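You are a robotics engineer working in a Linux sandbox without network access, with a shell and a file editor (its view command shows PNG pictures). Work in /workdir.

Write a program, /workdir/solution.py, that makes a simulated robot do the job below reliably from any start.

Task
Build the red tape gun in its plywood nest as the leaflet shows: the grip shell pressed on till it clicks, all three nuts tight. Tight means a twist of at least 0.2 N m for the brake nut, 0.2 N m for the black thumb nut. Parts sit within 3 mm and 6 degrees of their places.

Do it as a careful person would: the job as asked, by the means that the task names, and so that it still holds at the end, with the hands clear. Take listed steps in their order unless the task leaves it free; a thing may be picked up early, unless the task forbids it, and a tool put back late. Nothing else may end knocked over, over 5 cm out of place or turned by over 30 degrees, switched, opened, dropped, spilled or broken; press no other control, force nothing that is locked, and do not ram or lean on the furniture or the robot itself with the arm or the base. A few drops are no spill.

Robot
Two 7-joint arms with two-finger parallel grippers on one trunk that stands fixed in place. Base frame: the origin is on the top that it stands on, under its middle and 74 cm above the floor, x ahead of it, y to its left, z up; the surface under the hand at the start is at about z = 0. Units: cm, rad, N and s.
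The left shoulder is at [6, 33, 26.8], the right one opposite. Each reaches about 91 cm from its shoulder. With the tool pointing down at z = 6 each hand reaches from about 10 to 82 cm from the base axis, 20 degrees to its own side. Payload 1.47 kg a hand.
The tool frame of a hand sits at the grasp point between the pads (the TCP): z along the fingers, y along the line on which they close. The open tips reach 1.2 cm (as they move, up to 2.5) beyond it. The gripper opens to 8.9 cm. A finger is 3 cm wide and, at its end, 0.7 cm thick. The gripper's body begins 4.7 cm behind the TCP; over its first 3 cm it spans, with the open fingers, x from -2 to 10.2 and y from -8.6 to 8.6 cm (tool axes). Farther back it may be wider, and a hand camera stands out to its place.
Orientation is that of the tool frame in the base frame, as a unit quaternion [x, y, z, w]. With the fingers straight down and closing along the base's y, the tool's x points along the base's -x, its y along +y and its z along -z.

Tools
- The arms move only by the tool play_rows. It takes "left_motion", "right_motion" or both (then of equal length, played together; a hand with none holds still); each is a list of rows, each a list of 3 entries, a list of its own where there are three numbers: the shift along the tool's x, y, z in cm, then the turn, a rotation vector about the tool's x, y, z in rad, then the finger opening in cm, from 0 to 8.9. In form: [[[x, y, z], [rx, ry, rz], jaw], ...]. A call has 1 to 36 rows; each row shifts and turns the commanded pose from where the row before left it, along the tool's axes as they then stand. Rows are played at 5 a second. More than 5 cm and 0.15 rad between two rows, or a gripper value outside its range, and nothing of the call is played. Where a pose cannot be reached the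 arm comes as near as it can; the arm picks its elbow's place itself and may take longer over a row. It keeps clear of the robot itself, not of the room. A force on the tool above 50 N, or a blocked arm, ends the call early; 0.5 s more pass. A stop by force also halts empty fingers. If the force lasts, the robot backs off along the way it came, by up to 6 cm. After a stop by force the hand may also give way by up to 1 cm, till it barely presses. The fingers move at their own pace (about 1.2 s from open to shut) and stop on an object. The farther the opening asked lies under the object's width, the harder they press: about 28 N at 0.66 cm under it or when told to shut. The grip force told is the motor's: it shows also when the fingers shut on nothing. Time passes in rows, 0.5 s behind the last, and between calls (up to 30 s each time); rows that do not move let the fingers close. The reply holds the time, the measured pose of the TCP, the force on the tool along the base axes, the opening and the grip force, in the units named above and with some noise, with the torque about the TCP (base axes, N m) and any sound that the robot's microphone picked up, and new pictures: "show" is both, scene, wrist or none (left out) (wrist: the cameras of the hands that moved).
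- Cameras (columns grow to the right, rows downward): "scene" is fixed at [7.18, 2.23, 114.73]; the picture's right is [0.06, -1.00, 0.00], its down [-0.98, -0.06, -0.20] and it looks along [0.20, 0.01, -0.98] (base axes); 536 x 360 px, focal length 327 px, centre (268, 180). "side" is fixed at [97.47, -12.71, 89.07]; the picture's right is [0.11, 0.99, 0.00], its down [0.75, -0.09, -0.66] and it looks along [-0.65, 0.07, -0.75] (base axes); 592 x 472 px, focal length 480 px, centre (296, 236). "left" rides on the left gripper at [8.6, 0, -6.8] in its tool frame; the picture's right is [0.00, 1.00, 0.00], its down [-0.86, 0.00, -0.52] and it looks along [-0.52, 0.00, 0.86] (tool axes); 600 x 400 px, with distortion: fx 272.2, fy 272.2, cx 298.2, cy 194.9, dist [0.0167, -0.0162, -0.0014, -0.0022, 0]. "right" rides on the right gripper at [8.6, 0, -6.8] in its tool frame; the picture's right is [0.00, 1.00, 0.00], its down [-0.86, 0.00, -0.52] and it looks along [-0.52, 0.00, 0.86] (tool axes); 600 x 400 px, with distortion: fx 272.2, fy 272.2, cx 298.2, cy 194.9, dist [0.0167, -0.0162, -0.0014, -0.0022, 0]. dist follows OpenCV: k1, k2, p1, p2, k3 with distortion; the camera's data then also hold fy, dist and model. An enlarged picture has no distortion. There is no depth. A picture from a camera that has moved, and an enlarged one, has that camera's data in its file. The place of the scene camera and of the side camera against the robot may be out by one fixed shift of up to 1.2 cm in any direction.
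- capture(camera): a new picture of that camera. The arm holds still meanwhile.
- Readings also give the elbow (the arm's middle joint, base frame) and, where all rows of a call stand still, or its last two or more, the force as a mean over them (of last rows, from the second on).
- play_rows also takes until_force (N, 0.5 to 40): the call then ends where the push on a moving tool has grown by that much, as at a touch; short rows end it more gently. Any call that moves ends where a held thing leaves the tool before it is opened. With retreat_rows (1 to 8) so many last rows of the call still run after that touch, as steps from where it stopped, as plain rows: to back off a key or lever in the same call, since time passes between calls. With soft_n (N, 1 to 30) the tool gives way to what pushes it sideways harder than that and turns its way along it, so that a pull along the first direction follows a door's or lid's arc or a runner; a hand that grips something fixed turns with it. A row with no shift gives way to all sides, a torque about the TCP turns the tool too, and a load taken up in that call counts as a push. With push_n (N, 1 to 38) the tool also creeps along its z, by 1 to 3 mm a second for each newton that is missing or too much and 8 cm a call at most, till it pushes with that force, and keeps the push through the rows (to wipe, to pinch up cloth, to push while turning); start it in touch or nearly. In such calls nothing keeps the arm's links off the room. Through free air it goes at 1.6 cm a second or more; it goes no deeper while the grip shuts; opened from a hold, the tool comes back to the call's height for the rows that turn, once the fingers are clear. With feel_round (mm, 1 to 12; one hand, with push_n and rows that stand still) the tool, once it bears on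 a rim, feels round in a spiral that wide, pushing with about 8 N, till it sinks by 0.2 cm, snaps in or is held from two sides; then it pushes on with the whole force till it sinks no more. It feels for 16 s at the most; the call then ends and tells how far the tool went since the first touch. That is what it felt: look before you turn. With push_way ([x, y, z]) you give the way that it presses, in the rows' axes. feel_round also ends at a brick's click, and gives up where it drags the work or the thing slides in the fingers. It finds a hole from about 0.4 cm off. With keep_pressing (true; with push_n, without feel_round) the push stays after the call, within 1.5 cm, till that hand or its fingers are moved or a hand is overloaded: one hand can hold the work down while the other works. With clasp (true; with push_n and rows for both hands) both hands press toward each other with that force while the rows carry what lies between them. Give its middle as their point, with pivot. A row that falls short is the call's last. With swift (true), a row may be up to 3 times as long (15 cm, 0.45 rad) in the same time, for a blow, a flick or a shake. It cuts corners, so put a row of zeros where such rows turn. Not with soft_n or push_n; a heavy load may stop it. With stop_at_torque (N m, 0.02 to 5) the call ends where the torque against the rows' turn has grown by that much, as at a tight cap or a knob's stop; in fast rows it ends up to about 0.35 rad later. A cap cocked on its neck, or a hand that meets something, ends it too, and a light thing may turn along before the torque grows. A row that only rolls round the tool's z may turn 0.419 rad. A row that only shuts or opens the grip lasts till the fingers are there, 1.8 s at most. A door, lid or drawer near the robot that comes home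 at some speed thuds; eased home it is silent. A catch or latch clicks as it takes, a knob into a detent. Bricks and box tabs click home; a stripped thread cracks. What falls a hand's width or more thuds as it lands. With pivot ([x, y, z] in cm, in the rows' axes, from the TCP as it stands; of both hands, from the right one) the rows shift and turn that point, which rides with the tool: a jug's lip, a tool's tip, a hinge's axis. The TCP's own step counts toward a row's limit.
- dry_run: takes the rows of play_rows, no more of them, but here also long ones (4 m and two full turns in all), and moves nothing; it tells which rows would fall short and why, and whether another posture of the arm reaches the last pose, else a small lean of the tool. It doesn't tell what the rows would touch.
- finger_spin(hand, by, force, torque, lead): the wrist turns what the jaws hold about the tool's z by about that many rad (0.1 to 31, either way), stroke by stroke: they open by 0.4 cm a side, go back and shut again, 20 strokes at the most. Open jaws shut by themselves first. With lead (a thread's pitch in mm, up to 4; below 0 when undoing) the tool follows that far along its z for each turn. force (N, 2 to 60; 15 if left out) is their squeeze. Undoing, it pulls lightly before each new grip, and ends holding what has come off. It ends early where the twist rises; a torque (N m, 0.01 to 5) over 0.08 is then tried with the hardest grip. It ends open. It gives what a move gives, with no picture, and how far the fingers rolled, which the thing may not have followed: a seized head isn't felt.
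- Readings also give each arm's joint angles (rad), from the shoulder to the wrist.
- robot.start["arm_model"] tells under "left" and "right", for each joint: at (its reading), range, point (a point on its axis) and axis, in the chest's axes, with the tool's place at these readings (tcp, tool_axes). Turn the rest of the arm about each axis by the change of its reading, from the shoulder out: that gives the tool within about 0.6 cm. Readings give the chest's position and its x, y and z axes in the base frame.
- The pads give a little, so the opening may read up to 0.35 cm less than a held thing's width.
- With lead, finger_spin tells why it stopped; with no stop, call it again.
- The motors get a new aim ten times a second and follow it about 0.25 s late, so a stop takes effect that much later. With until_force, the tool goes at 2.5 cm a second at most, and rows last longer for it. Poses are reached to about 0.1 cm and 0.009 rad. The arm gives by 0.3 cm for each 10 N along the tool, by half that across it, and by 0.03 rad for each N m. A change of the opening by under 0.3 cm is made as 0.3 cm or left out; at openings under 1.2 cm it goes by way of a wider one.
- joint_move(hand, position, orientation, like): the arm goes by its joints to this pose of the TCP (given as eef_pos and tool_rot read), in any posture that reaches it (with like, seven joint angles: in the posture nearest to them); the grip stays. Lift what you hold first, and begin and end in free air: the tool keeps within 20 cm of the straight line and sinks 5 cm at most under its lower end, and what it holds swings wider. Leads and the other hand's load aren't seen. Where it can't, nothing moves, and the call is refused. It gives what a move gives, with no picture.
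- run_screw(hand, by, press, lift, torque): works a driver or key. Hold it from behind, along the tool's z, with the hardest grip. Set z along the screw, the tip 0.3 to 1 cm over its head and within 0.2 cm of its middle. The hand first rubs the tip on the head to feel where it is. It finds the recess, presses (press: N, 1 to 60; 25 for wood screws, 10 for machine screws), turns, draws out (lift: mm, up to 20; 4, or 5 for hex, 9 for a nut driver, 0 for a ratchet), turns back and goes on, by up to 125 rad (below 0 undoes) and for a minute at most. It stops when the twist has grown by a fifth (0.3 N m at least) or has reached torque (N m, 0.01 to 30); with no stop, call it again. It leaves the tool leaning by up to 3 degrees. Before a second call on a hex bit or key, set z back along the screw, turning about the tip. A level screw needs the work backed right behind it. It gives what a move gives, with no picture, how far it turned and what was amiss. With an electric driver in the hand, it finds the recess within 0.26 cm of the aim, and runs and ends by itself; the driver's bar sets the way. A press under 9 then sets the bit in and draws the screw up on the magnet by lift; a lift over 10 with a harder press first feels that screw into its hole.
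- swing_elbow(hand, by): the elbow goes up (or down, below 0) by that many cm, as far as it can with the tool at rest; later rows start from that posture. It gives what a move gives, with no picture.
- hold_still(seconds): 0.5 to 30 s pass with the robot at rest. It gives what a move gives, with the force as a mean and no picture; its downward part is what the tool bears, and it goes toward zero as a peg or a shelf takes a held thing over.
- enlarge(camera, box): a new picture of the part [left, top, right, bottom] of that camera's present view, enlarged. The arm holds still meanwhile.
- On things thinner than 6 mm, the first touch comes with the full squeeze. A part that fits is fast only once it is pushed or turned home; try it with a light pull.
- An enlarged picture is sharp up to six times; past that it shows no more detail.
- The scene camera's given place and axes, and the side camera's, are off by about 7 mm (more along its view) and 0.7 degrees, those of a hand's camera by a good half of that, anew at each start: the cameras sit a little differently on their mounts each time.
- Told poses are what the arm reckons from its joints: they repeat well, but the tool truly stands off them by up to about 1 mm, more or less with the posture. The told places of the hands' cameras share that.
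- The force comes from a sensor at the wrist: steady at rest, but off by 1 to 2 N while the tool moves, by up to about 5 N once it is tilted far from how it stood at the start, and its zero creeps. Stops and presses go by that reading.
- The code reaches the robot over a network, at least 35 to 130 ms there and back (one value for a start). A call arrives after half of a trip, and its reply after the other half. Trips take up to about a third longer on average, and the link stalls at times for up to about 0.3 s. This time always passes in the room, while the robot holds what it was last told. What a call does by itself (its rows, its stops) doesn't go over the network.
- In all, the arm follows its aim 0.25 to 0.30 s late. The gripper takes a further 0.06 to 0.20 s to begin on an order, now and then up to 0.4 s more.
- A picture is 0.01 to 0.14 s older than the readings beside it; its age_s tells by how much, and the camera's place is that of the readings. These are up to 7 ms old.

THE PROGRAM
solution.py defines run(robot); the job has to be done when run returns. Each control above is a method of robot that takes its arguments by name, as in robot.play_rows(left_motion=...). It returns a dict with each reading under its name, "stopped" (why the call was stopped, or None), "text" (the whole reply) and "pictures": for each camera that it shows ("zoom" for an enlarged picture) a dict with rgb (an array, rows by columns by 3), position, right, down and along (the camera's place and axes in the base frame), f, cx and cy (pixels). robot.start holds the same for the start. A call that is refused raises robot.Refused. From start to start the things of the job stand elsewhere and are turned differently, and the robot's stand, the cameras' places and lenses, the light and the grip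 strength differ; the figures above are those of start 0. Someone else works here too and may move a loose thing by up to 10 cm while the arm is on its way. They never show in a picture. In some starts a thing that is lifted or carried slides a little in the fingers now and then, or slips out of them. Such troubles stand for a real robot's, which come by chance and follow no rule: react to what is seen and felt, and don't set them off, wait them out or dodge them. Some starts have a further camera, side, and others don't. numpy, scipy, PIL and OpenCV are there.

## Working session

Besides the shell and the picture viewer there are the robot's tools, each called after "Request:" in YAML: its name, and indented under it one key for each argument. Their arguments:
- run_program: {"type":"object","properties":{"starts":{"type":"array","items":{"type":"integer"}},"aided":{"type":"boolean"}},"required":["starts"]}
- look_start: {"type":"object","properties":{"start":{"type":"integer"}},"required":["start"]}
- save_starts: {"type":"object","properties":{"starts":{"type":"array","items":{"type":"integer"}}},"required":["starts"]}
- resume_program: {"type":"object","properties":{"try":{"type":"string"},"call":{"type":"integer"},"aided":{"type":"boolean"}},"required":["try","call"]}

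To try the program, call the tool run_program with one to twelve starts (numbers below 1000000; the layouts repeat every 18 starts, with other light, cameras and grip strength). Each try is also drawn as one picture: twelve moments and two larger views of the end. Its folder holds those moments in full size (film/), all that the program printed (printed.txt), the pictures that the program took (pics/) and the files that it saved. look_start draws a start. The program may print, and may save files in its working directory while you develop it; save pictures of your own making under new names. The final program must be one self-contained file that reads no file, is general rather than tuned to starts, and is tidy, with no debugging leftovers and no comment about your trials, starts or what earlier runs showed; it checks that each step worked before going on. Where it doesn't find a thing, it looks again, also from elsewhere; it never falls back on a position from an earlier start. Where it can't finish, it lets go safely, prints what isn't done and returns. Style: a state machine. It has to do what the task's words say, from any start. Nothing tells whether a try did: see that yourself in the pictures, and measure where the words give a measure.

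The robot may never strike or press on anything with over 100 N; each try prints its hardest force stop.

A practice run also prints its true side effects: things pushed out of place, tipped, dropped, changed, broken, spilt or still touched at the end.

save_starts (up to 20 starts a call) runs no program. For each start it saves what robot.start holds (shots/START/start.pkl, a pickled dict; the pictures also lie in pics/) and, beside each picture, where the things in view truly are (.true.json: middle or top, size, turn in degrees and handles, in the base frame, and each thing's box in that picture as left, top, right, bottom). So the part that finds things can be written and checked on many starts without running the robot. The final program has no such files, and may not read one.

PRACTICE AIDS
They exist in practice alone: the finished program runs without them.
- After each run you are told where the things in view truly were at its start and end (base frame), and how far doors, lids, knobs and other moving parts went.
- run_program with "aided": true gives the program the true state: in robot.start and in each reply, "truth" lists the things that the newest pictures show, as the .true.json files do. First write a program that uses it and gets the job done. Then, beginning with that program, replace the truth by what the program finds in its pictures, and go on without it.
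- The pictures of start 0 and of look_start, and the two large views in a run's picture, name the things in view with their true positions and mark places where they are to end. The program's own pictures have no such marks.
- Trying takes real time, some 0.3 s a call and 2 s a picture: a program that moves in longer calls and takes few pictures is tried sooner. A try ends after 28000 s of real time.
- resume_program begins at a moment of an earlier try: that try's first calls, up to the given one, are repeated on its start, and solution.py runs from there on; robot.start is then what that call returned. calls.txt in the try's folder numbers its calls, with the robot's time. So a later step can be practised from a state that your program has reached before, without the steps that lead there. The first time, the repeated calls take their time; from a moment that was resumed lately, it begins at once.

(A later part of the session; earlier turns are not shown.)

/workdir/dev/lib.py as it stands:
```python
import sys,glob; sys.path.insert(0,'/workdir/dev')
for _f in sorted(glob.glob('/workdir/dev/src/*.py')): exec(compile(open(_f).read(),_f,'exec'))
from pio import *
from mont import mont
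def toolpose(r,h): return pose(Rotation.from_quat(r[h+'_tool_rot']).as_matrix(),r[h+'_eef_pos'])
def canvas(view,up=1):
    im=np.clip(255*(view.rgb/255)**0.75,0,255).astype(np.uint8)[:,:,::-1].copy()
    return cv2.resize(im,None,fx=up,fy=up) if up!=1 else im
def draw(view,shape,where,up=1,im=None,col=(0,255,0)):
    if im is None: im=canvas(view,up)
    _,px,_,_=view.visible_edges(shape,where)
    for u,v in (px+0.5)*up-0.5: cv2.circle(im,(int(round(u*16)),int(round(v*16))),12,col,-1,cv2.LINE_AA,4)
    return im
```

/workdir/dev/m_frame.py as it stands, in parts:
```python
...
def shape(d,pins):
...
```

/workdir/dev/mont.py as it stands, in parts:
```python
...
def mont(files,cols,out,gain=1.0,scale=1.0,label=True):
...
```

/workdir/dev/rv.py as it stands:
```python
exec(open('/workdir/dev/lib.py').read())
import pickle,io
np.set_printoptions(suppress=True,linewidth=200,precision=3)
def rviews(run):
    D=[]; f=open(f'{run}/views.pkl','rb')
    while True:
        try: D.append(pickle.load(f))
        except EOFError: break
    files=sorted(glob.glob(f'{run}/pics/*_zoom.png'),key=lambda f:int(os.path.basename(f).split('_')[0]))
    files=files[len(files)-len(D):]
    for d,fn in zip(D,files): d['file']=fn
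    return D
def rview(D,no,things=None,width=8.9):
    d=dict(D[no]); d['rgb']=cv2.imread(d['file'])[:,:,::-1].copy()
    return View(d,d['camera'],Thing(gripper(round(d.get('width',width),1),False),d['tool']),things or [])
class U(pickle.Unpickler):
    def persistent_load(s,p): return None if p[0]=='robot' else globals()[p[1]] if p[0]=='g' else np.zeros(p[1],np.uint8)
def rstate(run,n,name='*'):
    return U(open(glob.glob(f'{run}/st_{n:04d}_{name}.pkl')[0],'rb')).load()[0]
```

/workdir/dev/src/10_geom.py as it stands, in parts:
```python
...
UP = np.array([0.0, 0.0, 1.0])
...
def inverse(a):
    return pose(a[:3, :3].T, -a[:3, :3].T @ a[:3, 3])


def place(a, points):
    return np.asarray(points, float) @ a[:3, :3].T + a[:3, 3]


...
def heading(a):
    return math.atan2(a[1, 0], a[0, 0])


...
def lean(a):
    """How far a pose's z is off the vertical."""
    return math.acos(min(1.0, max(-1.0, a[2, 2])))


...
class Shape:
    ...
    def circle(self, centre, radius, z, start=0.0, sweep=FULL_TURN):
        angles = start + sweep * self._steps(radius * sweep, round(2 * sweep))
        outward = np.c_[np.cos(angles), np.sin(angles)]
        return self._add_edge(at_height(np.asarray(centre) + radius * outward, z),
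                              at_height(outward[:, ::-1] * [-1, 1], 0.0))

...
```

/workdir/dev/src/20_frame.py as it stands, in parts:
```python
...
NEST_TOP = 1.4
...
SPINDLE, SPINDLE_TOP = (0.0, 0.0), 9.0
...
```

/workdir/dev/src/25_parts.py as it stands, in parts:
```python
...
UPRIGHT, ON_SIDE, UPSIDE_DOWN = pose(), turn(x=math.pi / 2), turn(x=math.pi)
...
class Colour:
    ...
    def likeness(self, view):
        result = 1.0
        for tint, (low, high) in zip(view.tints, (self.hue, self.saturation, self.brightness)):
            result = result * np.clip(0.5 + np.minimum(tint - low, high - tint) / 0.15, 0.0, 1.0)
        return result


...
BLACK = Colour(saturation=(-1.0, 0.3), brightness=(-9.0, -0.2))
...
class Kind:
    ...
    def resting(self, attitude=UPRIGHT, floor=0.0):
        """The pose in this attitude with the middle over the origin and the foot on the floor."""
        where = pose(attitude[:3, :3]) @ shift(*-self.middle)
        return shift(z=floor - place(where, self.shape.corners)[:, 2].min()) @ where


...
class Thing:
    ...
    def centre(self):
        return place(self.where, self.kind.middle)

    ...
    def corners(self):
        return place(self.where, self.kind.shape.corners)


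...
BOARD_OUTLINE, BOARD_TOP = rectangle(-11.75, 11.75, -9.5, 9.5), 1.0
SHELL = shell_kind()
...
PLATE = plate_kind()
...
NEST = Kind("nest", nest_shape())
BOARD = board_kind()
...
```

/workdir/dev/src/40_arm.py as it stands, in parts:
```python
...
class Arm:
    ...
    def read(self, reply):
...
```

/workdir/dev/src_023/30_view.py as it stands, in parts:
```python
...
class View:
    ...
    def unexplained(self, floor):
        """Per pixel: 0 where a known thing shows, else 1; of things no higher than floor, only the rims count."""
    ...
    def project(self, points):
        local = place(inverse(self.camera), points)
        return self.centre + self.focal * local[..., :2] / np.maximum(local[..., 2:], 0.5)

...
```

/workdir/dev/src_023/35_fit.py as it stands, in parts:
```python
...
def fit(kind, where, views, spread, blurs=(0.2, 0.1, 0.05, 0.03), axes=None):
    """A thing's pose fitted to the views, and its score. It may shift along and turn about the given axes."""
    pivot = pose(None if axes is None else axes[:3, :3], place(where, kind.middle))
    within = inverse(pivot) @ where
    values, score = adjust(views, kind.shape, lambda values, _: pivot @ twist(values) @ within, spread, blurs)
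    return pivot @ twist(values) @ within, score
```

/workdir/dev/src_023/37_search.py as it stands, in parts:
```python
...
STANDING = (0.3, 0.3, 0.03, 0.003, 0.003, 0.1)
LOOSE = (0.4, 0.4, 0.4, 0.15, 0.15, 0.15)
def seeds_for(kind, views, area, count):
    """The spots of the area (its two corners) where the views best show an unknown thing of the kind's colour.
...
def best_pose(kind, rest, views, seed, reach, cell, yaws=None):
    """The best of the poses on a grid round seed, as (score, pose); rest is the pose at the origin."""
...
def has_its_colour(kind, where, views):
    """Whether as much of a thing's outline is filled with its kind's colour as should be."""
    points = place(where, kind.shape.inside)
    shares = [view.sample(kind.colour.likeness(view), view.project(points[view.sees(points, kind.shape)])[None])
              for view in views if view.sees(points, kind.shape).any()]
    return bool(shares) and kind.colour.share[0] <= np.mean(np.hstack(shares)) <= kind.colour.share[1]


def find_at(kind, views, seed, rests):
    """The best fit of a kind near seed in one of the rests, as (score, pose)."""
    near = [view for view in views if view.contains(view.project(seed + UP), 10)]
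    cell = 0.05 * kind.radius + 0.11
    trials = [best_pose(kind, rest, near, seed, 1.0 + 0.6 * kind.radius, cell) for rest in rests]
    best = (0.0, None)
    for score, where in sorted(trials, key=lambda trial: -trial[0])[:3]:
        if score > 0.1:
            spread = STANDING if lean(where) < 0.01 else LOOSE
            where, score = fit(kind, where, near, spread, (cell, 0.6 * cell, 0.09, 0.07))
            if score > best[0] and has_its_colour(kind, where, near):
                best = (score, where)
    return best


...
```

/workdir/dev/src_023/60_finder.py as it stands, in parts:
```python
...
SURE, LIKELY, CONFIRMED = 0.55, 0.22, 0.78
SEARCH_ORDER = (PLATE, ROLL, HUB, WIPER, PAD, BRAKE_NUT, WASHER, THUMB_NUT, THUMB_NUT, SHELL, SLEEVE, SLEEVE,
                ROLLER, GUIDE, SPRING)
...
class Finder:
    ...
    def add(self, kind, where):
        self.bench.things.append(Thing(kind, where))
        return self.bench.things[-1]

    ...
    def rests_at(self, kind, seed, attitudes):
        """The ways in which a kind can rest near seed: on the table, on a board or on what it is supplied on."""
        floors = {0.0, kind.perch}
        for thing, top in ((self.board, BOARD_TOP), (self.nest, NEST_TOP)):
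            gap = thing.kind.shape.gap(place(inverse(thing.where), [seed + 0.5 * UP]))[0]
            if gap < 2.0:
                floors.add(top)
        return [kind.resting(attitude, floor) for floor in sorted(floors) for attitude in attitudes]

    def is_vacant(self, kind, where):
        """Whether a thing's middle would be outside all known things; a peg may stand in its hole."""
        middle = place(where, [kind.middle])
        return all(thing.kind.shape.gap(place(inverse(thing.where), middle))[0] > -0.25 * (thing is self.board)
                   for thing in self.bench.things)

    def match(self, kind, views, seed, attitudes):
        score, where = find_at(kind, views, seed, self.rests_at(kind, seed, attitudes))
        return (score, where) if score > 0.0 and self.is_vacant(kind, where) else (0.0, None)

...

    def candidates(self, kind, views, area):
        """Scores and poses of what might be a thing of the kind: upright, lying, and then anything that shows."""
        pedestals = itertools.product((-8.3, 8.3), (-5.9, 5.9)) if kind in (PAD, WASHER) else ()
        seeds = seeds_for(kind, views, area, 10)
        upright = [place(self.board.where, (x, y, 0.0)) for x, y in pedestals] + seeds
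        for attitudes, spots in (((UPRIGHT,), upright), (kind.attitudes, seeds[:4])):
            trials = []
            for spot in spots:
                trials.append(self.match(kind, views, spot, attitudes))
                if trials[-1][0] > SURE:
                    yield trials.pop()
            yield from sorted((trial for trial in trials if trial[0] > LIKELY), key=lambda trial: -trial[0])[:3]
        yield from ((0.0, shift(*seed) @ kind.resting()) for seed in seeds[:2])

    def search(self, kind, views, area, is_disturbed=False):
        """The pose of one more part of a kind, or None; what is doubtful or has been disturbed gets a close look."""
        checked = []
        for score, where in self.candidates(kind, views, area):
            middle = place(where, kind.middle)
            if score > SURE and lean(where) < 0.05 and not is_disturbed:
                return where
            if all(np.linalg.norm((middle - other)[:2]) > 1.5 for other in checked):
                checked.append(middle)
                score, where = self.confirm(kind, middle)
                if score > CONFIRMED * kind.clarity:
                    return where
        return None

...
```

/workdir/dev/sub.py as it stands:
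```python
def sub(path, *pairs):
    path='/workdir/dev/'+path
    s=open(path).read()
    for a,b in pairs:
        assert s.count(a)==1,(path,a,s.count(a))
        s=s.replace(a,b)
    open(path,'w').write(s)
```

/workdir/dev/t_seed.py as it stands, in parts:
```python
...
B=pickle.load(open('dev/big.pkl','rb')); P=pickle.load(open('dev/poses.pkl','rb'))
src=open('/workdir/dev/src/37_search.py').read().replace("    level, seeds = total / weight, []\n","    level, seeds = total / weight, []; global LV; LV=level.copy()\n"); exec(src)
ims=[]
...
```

```bash
cd /workdir; cat dev/src/10_geom.py; ls runs/024_start13/pics | sed -n 60,72p
```

```text
import contextlib
import functools
import itertools
import math
from dataclasses import dataclass

import cv2
import numpy as np
from scipy.optimize import least_squares
from scipy.spatial.transform import Rotation

UP = np.array([0.0, 0.0, 1.0])
FULL_TURN = 2 * math.pi


# ---------------------------------------------------------------- poses (4 x 4 matrices, cm)

def pose(rotation=None, position=(0.0, 0.0, 0.0)):
    result = np.eye(4)
    if rotation is not None:
        result[:3, :3] = rotation
    result[:3, 3] = position
    return result


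def shift(x=0.0, y=0.0, z=0.0):
    return pose(None, (x, y, z))


def turn(x=0.0, y=0.0, z=0.0):
    return pose(cv2.Rodrigues(np.array([x, y, z], float))[0])


def twist(values):
    """The pose of three shifts and a rotation vector."""
    return shift(*values[:3]) @ turn(*values[3:6])


def inverse(a):
    return pose(a[:3, :3].T, -a[:3, :3].T @ a[:3, 3])


def place(a, points):
    return np.asarray(points, float) @ a[:3, :3].T + a[:3, 3]


def rotation_between(a, b):
    """The rotation vector from pose a to pose b, in a's axes."""
    return Rotation.from_matrix(a[:3, :3].T @ b[:3, :3]).as_rotvec()


def angle_between(a, b):
    return float(np.linalg.norm(rotation_between(a, b)))


def distance(a, b):
    return float(np.linalg.norm(a[:3, 3] - b[:3, 3]))


def blend(a, b, share):
    turned = a @ turn(*(share * rotation_between(a, b)))
    return pose(turned[:3, :3], (1 - share) * a[:3, 3] + share * b[:3, 3])


def in_steps(waypoints, step, swing):
    """The poses after the first waypoint, at most step and swing apart."""
    poses = []
    for a, b in zip(waypoints, waypoints[1:]):
        count = math.ceil(max(distance(a, b) / step, angle_between(a, b) / swing) - 1e-6)
        poses += [blend(a, b, (index + 1) / count) for index in range(count)]
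    return poses or waypoints[-1:]


def heading(a):
    return math.atan2(a[1, 0], a[0, 0])


def wrap(angle):
    return (angle + math.pi) % FULL_TURN - math.pi


def lean(a):
    """How far a pose's z is off the vertical."""
    return math.acos(min(1.0, max(-1.0, a[2, 2])))


def unit(vectors):
    vectors = np.asarray(vectors, float)
    return vectors / np.maximum(np.linalg.norm(vectors, axis=-1, keepdims=True), 1e-9)


def ring(centre, radius, count=16):
    angles = np.arange(count) * FULL_TURN / count
    return np.asarray(centre, float) + radius * np.c_[np.cos(angles), np.sin(angles)]


def rectangle(x0, x1, y0, y1):
    return np.array([[x0, y0], [x1, y0], [x1, y1], [x0, y1]], float)


def stadium(half_span, radius, count=7):
    """The outline round two circles at y = +-half_span."""
    angles = np.linspace(0, math.pi, count)
    end = np.c_[radius * np.cos(angles), half_span + radius * np.sin(angles)]
    return np.vstack([end, -end])


def strip(a, b, width):
    """The outline of a wall from a to b."""
    a, b = np.asarray(a, float), np.asarray(b, float)
    side = unit([a[1] - b[1], b[0] - a[0]]) * width / 2
    return np.array([a - side, b - side, b + side, a + side])


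def at_height(outline, z):
    return np.c_[outline, np.full(len(outline), z)]


# ---------------------------------------------------------------- shapes

class Shape:
    """A rigid thing: edges that a camera can see, and convex blocks that hide and collide."""

    def __init__(self, spacing=0.25):
        self.spacing = spacing
        self.points = np.zeros((0, 3))
        self.tangents = np.zeros((0, 3))
        self.red = np.zeros(0, bool)
        self.rod_points = np.zeros((0, 4))
        self.planes = np.zeros((0, 1, 4))
        self.hulls = []
        self.corners = np.zeros((0, 3))
        self.skin = np.zeros((0, 3))

    def _add_edge(self, points, tangents):
        self.points = np.vstack([self.points, points])
        self.tangents = np.vstack([self.tangents, unit(tangents)])
        self.red = np.r_[self.red, np.zeros(len(points), bool)]
        return self

    def mark_red(self):
        """The edges so far run anticlockwise round a red face."""
        self.red[:] = True
        return self

    def _steps(self, length, least=1):
        count = max(least, round(length / self.spacing))
        return (np.arange(count) + 0.5) / count

    def line(self, a, b):
        a, b = np.asarray(a, float), np.asarray(b, float)
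        steps = self._steps(np.linalg.norm(b - a))[:, None]
        return self._add_edge(a + steps * (b - a), np.tile(b - a, (len(steps), 1)))

    def path(self, outline, z, closed=True):
        corners = at_height(outline, z)
        for a, b in list(zip(corners, np.roll(corners, -1, 0)))[:None if closed else -1]:
            self.line(a, b)
        return self

    def circle(self, centre, radius, z, start=0.0, sweep=FULL_TURN):
        angles = start + sweep * self._steps(radius * sweep, round(2 * sweep))
        outward = np.c_[np.cos(angles), np.sin(angles)]
        return self._add_edge(at_height(np.asarray(centre) + radius * outward, z),
                              at_height(outward[:, ::-1] * [-1, 1], 0.0))

    def rod(self, centre, radius, z0, z1):
        """The two sides of an upright cylinder, whose places depend on the viewer."""
        heights = z0 + (z1 - z0) * self._steps((z1 - z0) / 1.5)
        rows = [[*centre, z, side * radius] for z in heights for side in (-1, 1)]
        self.rod_points = np.vstack([self.rod_points, rows])
        return self

    def block(self, outline, z0, z1):
        """An upright convex prism; the outline runs anticlockwise."""
        outline = np.asarray(outline, float)
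        normals = unit((np.roll(outline, -1, 0) - outline)[:, ::-1] * [1, -1])
        sides = np.c_[normals, np.zeros(len(outline)), -(normals * outline).sum(1)]
        planes = np.vstack([sides, [0, 0, 1, -z1], [0, 0, -1, z0]])
        faces = max(len(planes), self.planes.shape[1])
        self.planes = np.array([np.resize(block, (faces, 4)) for block in (*self.planes, planes)])
        bottom, top = at_height(outline, z0), at_height(outline, z1)
        self.hulls.append(np.vstack([bottom, top]))
        self.corners = np.vstack(self.hulls)
        for a, b in (*zip(top, bottom), *zip(top, np.roll(top, 1, 0))):
            count = math.ceil(np.linalg.norm(b - a) / max(0.8, 2 * self.spacing))
            self.skin = np.vstack([self.skin, np.linspace(a, b, count, endpoint=False)])
        return self

    def cylinder(self, centre, radius, z0, z1):
        self.circle(centre, radius, z0).circle(centre, radius, z1).rod(centre, radius, z0, z1)
        return self.block(ring(centre, radius), z0, z1)

    def inside(self):
        """Some points spread through the blocks."""
        points = np.random.default_rng(0).uniform(self.corners.min(0), self.corners.max(0), (3000, 3))
        return points[self.gap(points) < -0.02][:80]

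    def edges(self, eye):
        """Edge points, tangents and red marks for a viewer at eye, hidden ones included."""
        axis, radius = self.rod_points[:, :3], self.rod_points[:, 3:]
        toward = (eye - axis) * [1, 1, 0]
        sine = np.clip(radius / np.maximum(np.linalg.norm(toward, axis=1, keepdims=True), 1e-6), -1, 1)
        toward = unit(toward)
        sides = axis + radius * (sine * toward + np.sqrt(1 - sine ** 2) * np.cross(UP, toward))
        return (np.vstack([self.points, sides]), np.vstack([self.tangents, np.tile(UP, (len(sides), 1))]),
                np.r_[self.red, np.zeros(len(sides), bool)])

    def hides(self, points, eye, margin=-0.015):
        """Which points lie behind one of the blocks, grown by margin, as seen from eye."""
        normals, offsets = self.planes[..., :3], self.planes[..., 3:] - margin
        near = normals @ points.T + offsets
        change = near - (normals @ eye)[..., None] - offsets
        share = near / np.where(np.abs(change) < 1e-9, 1e-9, change)
        enter = np.where(change > -1e-9, share, 0.0).max(1)
        leave = np.where(change > -1e-9, 1.0, share).min(1)
        return (np.maximum(enter, 0.0) < np.minimum(leave, 1.0)).any(0)

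    def gap(self, points):
        """For each point, no more than its distance from the blocks; negative inside."""
        return (self.planes[..., :3] @ points.T + self.planes[..., 3:]).max(1).min(0)
1057_zoom.png
105_zoom.json
105_zoom.png
1063_zoom.json
1063_zoom.png
1068_zoom.json
1068_zoom.png
1072_zoom.json
1072_zoom.png
1076_zoom.json
1076_zoom.png
1080_zoom.json
1080_zoom.png
```

```bash
cd /workdir; cat > /tmp/a.py <<'E'
exec(open('/workdir/dev/rv.py').read())
D=rviews('runs/024_start13')
print([ (d['no'],d['state']) for d in D[58:70]])
D2=rviews('runs/019_start6')
print([ (d['no'],d['state']) for d in D2 if d['state']>330][:8])
k=[d['no'] for d in D2 if d['state']>339][:3]
mont('/tmp/m.png',3,0.7,0.8,[D[i]['file'] for i in (61,62,63)]+[D2[i]['file'] for i in k]) if 0 else None
print(' '.join([D[i]['file'] for i in (61,62,63)]+[D2[i]['file'] for i in k]))
E
python /tmp/a.py > /tmp/a.out; cat /tmp/a.out; cat dev/mont.py; python dev/mont.py /tmp/m.png 3 0.7 0.8 $(tail -1 /tmp/a.out)
```

```text
[(58, 48), (59, 208), (60, 208), (61, 219), (62, 219), (63, 219), (64, 219), (65, 219), (66, 219), (67, 219), (68, 219), (69, 219)]
[(81, 332), (82, 332), (83, 343), (84, 343), (85, 343), (86, 343), (87, 343), (88, 343)]
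runs/024_start13/pics/260_zoom.png runs/024_start13/pics/263_zoom.png runs/024_start13/pics/266_zoom.png runs/019_start6/pics/389_zoom.png runs/019_start6/pics/392_zoom.png runs/019_start6/pics/395_zoom.png
import sys,cv2,numpy as np
def mont(files,cols,out,gain=1.0,scale=1.0,label=True):
    ims=[]
    for f in files:
        im=cv2.imread(f) if isinstance(f,str) else f
        im=cv2.resize(im,(int(600*scale),int(400*scale)),interpolation=cv2.INTER_AREA)
        if gain!=1: im=(255*(im/255.)**(1/gain)).astype(np.uint8)
        if label and isinstance(f,str): cv2.putText(im,f.split('/')[-1][:-4],(3,14),0,0.5,(0,255,255),1)
        ims.append(im)
    while len(ims)%cols: ims.append(ims[0]*0)
    cv2.imwrite(out,np.vstack([np.hstack(ims[i:i+cols]) for i in range(0,len(ims),cols)]))
if __name__=='__main__':
    mont(sys.argv[5:],int(sys.argv[2]),sys.argv[1],float(sys.argv[3]),float(sys.argv[4]))
```

```bash
cd /workdir; python dev/mont.py /tmp/m.png 3 1.5 0.9 $(tail -1 /tmp/a.out)
```

```text
(no output)
```

View /tmp/m.png

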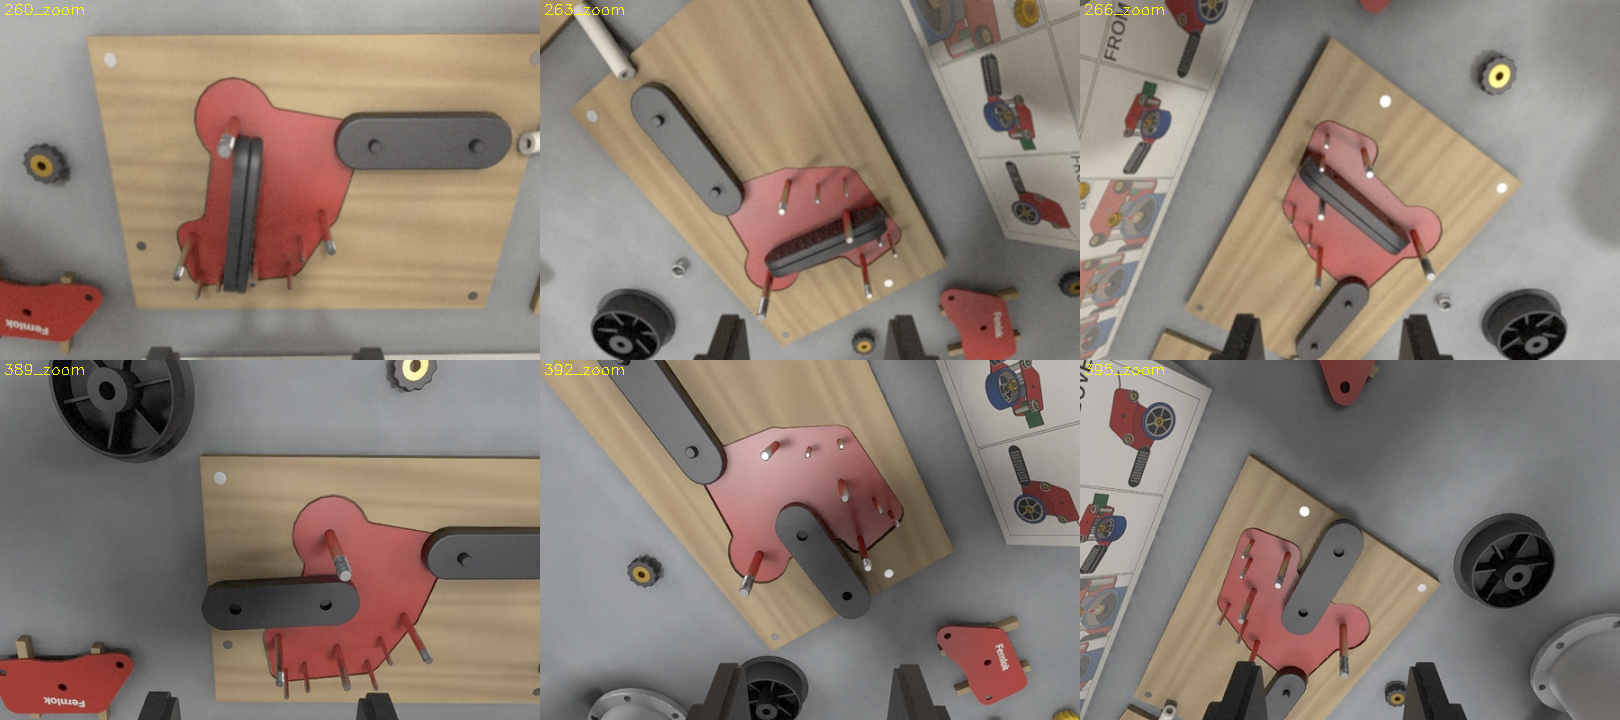

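```bash
cd /workdir; cat > /tmp/a.py <<'E'
exec(open('/workdir/dev/rv.py').read())
import time
run='runs/024_start13'
D=rviews(run); j=rstate(run,219); f=j.finder; part=j.part
j.bench.things.remove(part)
views=[rview(D,i,j.bench.things) for i in (61,62,63)]
print(part.centre)
area=(part.centre[:2]-15,part.centre[:2]+15)
seeds=seeds_for(SHELL,views,area,10); print(np.array(seeds))
for s in seeds[:4]:
    for att in SHELL.attitudes:
        t=time.time(); r=f.rests_at(SHELL,s,[att]); sc,w=find_at(SHELL,views,s,r); print(s,len(r),round(sc,2),None if w is None else place(w,SHELL.middle),round(time.time()-t,1))
# truth-ish
for att in SHELL.attitudes:
    s=np.array([37.8,-12.3,0]); rest=SHELL.resting(att,1.2)
    sc,w=best_pose(SHELL,rest,views,s,2,0.4); print(sc,place(w,SHELL.middle),heading(w))
    w,sc=fit(SHELL,w,views,LOOSE,(0.4,0.24,0.09,0.07)); print(sc,place(w,SHELL.middle),w[2,:3],has_its_colour(SHELL,w,views),f.is_vacant(SHELL,w))
ims=[draw(v,SHELL.shape,w) for v in views]
ims+=[cv2.cvtColor((255*BLACK.likeness(v)*v.unexplained(NEST_TOP)).astype(np.uint8),cv2.COLOR_GRAY2BGR) for v in views]
mont(ims,3,'/tmp/m.png',1.0,0.9)
E
python /tmp/a.py
```

```text
[ 38.771 -10.361   0.849]
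[[ 47.371 -25.361   0.   ]
 [ 53.371 -25.361   0.   ]
 [ 50.571 -20.161   0.   ]
 [ 43.371 -13.361   0.   ]
 [ 44.571 -20.161   0.   ]
 [ 33.371 -12.161   0.   ]
 [ 53.371 -14.961   0.   ]
 [ 41.371 -25.361   0.   ]
 [ 48.971 -10.961   0.   ]
 [ 38.171 -16.161   0.   ]]
[ 47.371 -25.361   0.   ] 1 0.12 [ 45.514 -27.342   0.746] 0.6
[ 47.371 -25.361   0.   ] 1 0.0 None 0.6
[ 53.371 -25.361   0.   ] 1 0.0 None 0.3
[ 53.371 -25.361   0.   ] 1 0.0 None 0.3
[ 50.571 -20.161   0.   ] 1 0.14 [ 45.965 -23.308   0.797] 0.9
[ 50.571 -20.161   0.   ] 1 0.0 None 0.9
[ 43.371 -13.361   0.   ] 2 0.0 None 2.1
[ 43.371 -13.361   0.   ] 2 0.0 None 2.2
0.11676666895548503 [ 37.8   -12.7     2.025] -0.10300303782261656
0.21056143471357527 [ 37.88  -12.669   1.856] [ 0.038  0.003 -0.999] True True
0.2362000020345052 [ 37.8  -12.3    2.86] 2.9870880968558686
0.48966652275582795 [ 37.862 -12.36    3.007] [0.012 1.    0.008] True True
```

View /tmp/m.png

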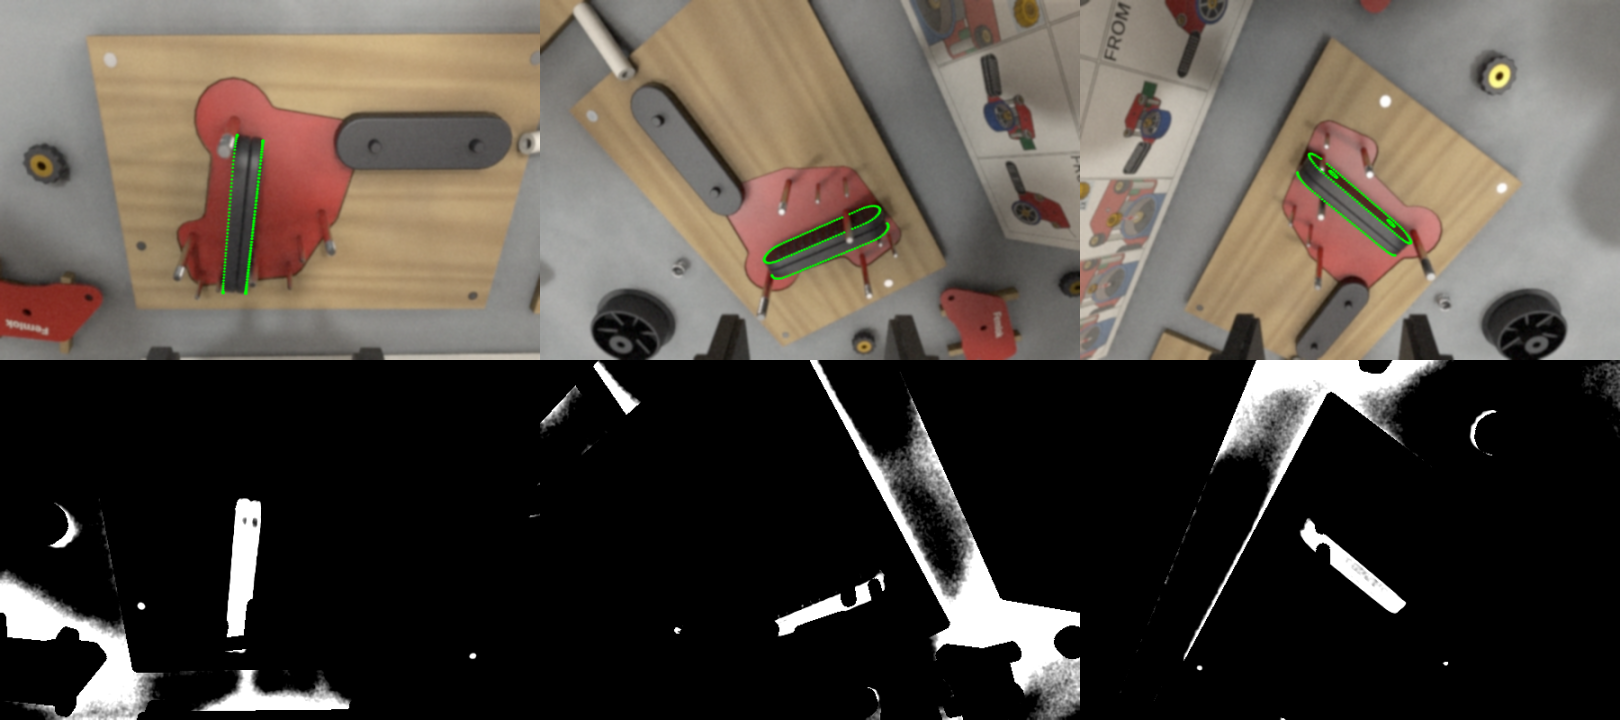

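```bash
cd /workdir; sed -n '/choose_part grip shell/,/choose_part tape wiper/p' runs/024_start14/out.txt | cut -c1-220; cat > /tmp/a.py <<'E'
exec(open('/workdir/dev/rv.py').read())
run='runs/024_start13'
D=rviews(run); j=rstate(run,447)
ims=[]
for i in (123,124,125):
    v=rview(D,i,j.bench.things); im=draw(v,SHELL.shape,j.part.where)
    for p in v.project(place(j.bench.stand[0].where,j.bench.stand[0].kind.shape.corners[:32])): cv2.circle(im,tuple(int(x) for x in p),2,(0,0,255),-1)
    ims.append(im)
mont(ims,3,'/tmp/m.png',1.2,0.9)
E
python /tmp/a.py
```

```text
[176 t=354.8 cpu=44] choose_part grip shell
[176 t=354.8 cpu=44] approach grip shell
   pick left w=3.40 tilt=-0.00 aside=0.00 overlap=1.02 tcp=[ 34.7 -19.1   3. ] -> carry
[178 t=360.3 cpu=45] locate grip shell
   fit grip shell v50 s=0.41 d=[-0.03  0.02  0.  ] r=[-0.001  0.001 -0.001]
   fit grip shell v51 s=0.38 d=[ 0.05 -0.03  0.02] r=[-0.    -0.    -0.002]
[181 t=361.6 cpu=45] grasp grip shell
[185 t=367.8 cpu=45] carry grip shell
[187 t=373.5 cpu=45] align grip shell
   fit grip shell v52 s=0.40 d=[ 0.02 -0.01 -0.03] r=[-0.001  0.014  0.003]
   fit grip shell v52 s=0.43 d=[ 0.24  0.01 -0.05] r=[-0.019  0.014 -0.001]
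   fit frame v52 s=0.69 d=[0.08 0.01 0.01] r=[-0.001 -0.    -0.001]
   fit grip shell v54 s=0.38 d=[ 0.01 -0.02 -0.02] r=[-0.001  0.015  0.004]
   fit grip shell v54 s=0.39 d=[0.02 0.02 0.  ] r=[-0.01   0.025 -0.004]
   fit frame v54 s=0.68 d=[-0.02  0.01  0.01] r=[ 0. -0.  0.]
[194 t=376.9 cpu=45] engage grip shell
   mv l to z=5.69 err=[ 0.06 -0.02  0.38] rot=[ 0.003 -0.002 -0.001] F=[ 0.2 -0.4  0.9] w=3.45 TOUCH
   fit grip shell v56 s=0.35 d=[0.01 0.01 0.  ] r=[-0.003  0.024 -0.003]
   fit grip shell v56 s=0.44 d=[ 0.12 -0.   -0.13] r=[-0.013  0.041 -0.008]
TROUBLE grip shell engage the grip shell did not go on
Trouble in engage: the grip shell did not go on
[196 t=378.7 cpu=45] recover grip shell
[197 t=380.6 cpu=45] carry grip shell
[199 t=382.3 cpu=45] align grip shell
   fit grip shell v57 s=0.39 d=[-0.05 -0.    0.01] r=[-0.003  0.004  0.002]
   fit grip shell v57 s=0.43 d=[0.11 0.02 0.08] r=[-0.016 -0.027  0.007]
   fit frame v57 s=0.66 d=[-0.04  0.03  0.01] r=[-0.    -0.001  0.002]
   fit grip shell v59 s=0.39 d=[-0.02 -0.    0.01] r=[-0.001 -0.001  0.001]
   fit grip shell v59 s=0.41 d=[-0.08  0.01  0.01] r=[-0.013  0.007  0.003]
   fit frame v59 s=0.66 d=[-0.02  0.03  0.03] r=[0.    0.    0.003]
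[206 t=385.7 cpu=45] engage grip shell
   mv l to z=5.61 err=[ 0.03 -0.02  1.08] rot=[ 0.002 -0.001  0.004] F=[-0.2 -0.6  1.1] w=3.45 TOUCH
   FEEL moved [ 0.05 -0.09 -0.75] in tool axes [ 0.11 -0.03  0.75] stopped in row 2 (left hand): it sank and bears again, or is held from two sides; the commanded pose is now th
   fit grip shell v61 s=0.43 d=[-0.01  0.    0.  ] r=[-0.001  0.008  0.001]
   fit grip shell v61 s=0.43 d=[ 0.    0.01 -0.01] r=[-0.012  0.009  0.004]
[209 t=390.3 cpu=45] lower grip shell
   mv l to z=5.45 err=[ 0.01 -0.01  0.49] rot=[-0.003 -0.003 -0.   ] F=[ 0.5 -0.4  0.8] w=3.45 TOUCH
[210 t=391.5 cpu=45] let_go grip shell
[212 t=394.4 cpu=45] inspect grip shell
   fit grip shell v62 s=0.40 d=[ 0.05 -0.02  0.13] r=[0.026] all: 0.40@0.1 0.40@0.1 0.29@1.0
[218 t=399.9 cpu=45] snap grip shell
   mv l to z=6.73 err=[ 0.04 -0.06  0.34] rot=[ 0.003 -0.003  0.001] F=[-0.3 -0.1  1.7] w=0.0 TOUCH
   press 7.05 [-1.5  0.   8. ]
   press 7.04 [-5.6  0.3 16.9]
   SOUND heard snap
   press 6.94 [-7.3  0.8 22.4]
[225 t=412.5 cpu=45] inspect grip shell
   fit grip shell v64 s=0.38 d=[ 0.07 -0.07 -0.02] r=[0.019] all: 0.38@-0.0 0.29@1.0 0.20@0.6
[231 t=417.7 cpu=46] next_part grip shell
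[231 t=417.7 cpu=46] choose_part tape wiper
```

View /tmp/m.png

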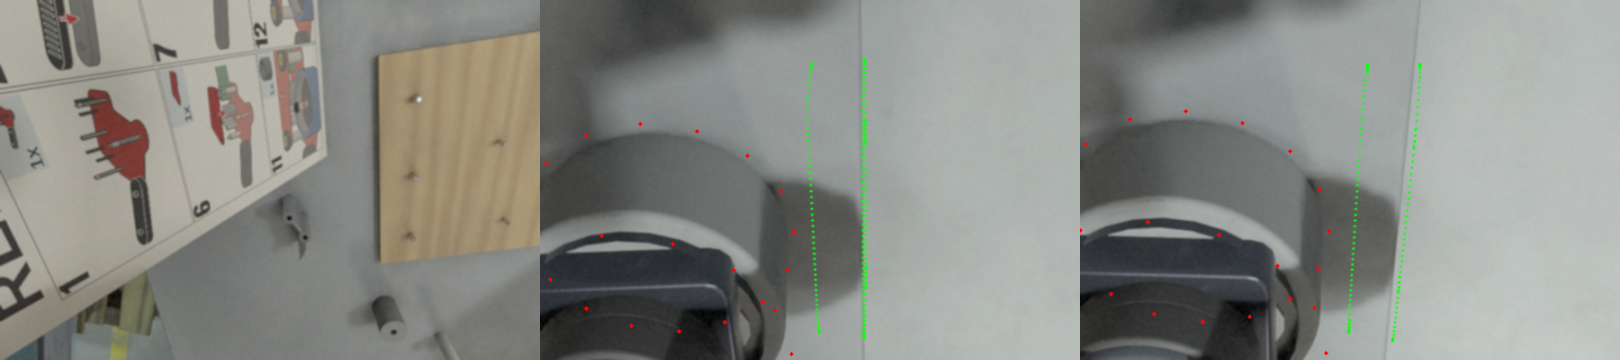

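```bash
cd /workdir/dev; cp -r src src_024; cat sub.py; python - <<'E'
from sub import sub
sub('src/37_search.py',
('''    trials = [best_pose(kind, rest, near, seed, 1.0 + 0.6 * kind.radius, cell) for rest in rests]
''','''    trials = [best_pose(kind, rest, near, seed, 1.0 + spread * kind.radius, cell) for rest in rests]
'''),
('''def find_at(kind, views, seed, rests):
    """The best fit of a kind near seed in one of the rests, as (score, pose)."""
''','''def find_at(kind, views, seed, rests, spread):
    """The best fit of a kind in one of the rests, as (score, pose), up to about spread times its radius from seed."""
'''),
('''            spread = STANDING if lean(where) < 0.01 else LOOSE
            where, score = fit(kind, where, near, spread, (cell, 0.6 * cell, 0.09, 0.07))
''','''            freedom = STANDING if lean(where) < 0.01 else LOOSE
            where, score = fit(kind, where, near, freedom, (cell, 0.6 * cell, 0.09, 0.07))
'''))
sub('src/60_finder.py',
('''        """The ways in which a kind can rest near seed: on the table, on a board or on what it is supplied on."""
        floors = {0.0, kind.perch}
        for thing, top in ((self.board, BOARD_TOP), (self.nest, NEST_TOP)):
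            gap = thing.kind.shape.gap(place(inverse(thing.where), [seed + 0.5 * UP]))[0]
            if gap < 2.0:
                floors.add(top)
''','''        """The ways in which a kind can rest near seed: on the table, on something flat or on what it comes on."""
        floors = {0.0, kind.perch}
        for thing in self.bench.things:
            top = thing.where[2, 3] + DECKS.get(thing.kind, math.inf)
            if top < SPINDLE_TOP and thing.kind.shape.gap(place(inverse(thing.where), [seed + top * UP]))[0] < 2.0:
                floors.add(round(top, 1))
'''),
('''        """Whether a thing's middle would be outside all known things; a peg may stand in its hole."""
        middle = place(where, [kind.middle])
        return all(thing.kind.shape.gap(place(inverse(thing.where), middle))[0] > -0.25 * (thing is self.board)
                   for thing in self.bench.things)

    def match(self, kind, views, seed, attitudes):
        score, where = find_at(kind, views, seed, self.rests_at(kind, seed, attitudes))
''','''        """Whether a thing's middle would be in the area and outside all known things; a peg may stand in its hole."""
        middle, (low, high) = place(where, [kind.middle]), self.area
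        gaps = [thing.kind.shape.gap(place(inverse(thing.where), middle))[0] + 0.25 * (thing is self.board)
                for thing in self.bench.things]
        return min(*gaps, *(middle[0, :2] - low), *(high - middle[0, :2])) > 0.0

    def match(self, kind, views, seed, attitudes, spread=0.6):
        score, where = find_at(kind, views, seed, self.rests_at(kind, seed, attitudes), spread)
'''),
('''    def candidates(self, kind, views, area):
''','''    def candidates(self, kind, views, area, is_disturbed):
'''),
('''        for attitudes, spots in (((UPRIGHT,), upright), (kind.attitudes, seeds[:4])):
            trials = []
            for spot in spots:
                trials.append(self.match(kind, views, spot, attitudes))
''','''        for attitudes, spots in (((UPRIGHT,), upright), (kind.attitudes, seeds if is_disturbed else seeds[:4])):
            trials = []
            for spot in spots:
                trials.append(self.match(kind, views, spot, attitudes, 0.9 if is_disturbed else 0.6))
'''),
('self.candidates(kind, views, area):','self.candidates(kind, views, area, is_disturbed):'),
('''SEARCH_ORDER = (''','''DECKS = {BOARD: BOARD_TOP, NEST: NEST_TOP, PLATE: 0.3}
SEARCH_ORDER = ('''),
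)
E
cat > /tmp/a.py <<'E'
exec(open('/workdir/dev/rv.py').read())
import time
for run,n,vs in (('runs/024_start13',219,(61,62,63)),('runs/019_start6',343,(83,84,85))):
    D=rviews(run); j=rstate(run,n); f=j.finder; part=j.part
    j.bench.things.remove(part)
    views=[rview(D,i,j.bench.things) for i in vs]
    print(part.centre)
    area=(part.centre[:2]-15,part.centre[:2]+15)
    t=time.time()
    for sc,w in f.candidates(SHELL,views,area,True): print(round(sc,2),place(w,SHELL.middle),w[2,:3],round(time.time()-t))
E
cd ..; python /tmp/a.py
```

```text
def sub(path, *pairs):
    path='/workdir/dev/'+path
    s=open(path).read()
    for a,b in pairs:
        assert s.count(a)==1,(path,a,s.count(a))
        s=s.replace(a,b)
    open(path,'w').write(s)
[ 38.771 -10.361   0.849]
0.49 [ 37.87  -12.36    3.009] [0.012 1.    0.008] 52
0.49 [ 37.87  -12.36    3.009] [0.012 1.    0.008] 52
0.49 [ 37.869 -12.36    3.008] [0.012 1.    0.008] 52
0.0 [ 47.371 -25.361   0.825] [0. 0. 1.] 52
0.0 [ 53.371 -25.361   0.825] [0. 0. 1.] 52
[ 35.338 -27.066   0.896]
0.36 [ 36.49  -26.057   2.277] [ 0.    -0.001  1.   ] 13
0.36 [ 36.49  -26.059   2.278] [ 0.    -0.001  1.   ] 13
0.36 [ 36.49  -26.058   2.278] [ 0.    -0.001  1.   ] 13
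0.78 [ 36.359 -26.146   2.407] [-0.002  0.001 -1.   ] 18
0.78 [ 36.359 -26.146   2.407] [-0.002  0.001 -1.   ] 30
0.78 [ 36.359 -26.146   2.407] [-0.002  0.001 -1.   ] 50
0.78 [ 36.359 -26.146   2.407] [-0.002  0.001 -1.   ] 57
0.49 [ 46.943 -26.327   3.222] [-0.006  0.992  0.123] 59
0.47 [ 47.182 -27.548   1.649] [-0.007  0.992 -0.123] 59
0.0 [ 37.938 -32.466   0.825] [0. 0. 1.] 59
0.0 [ 40.738 -37.666   0.825] [0. 0. 1.] 59
```

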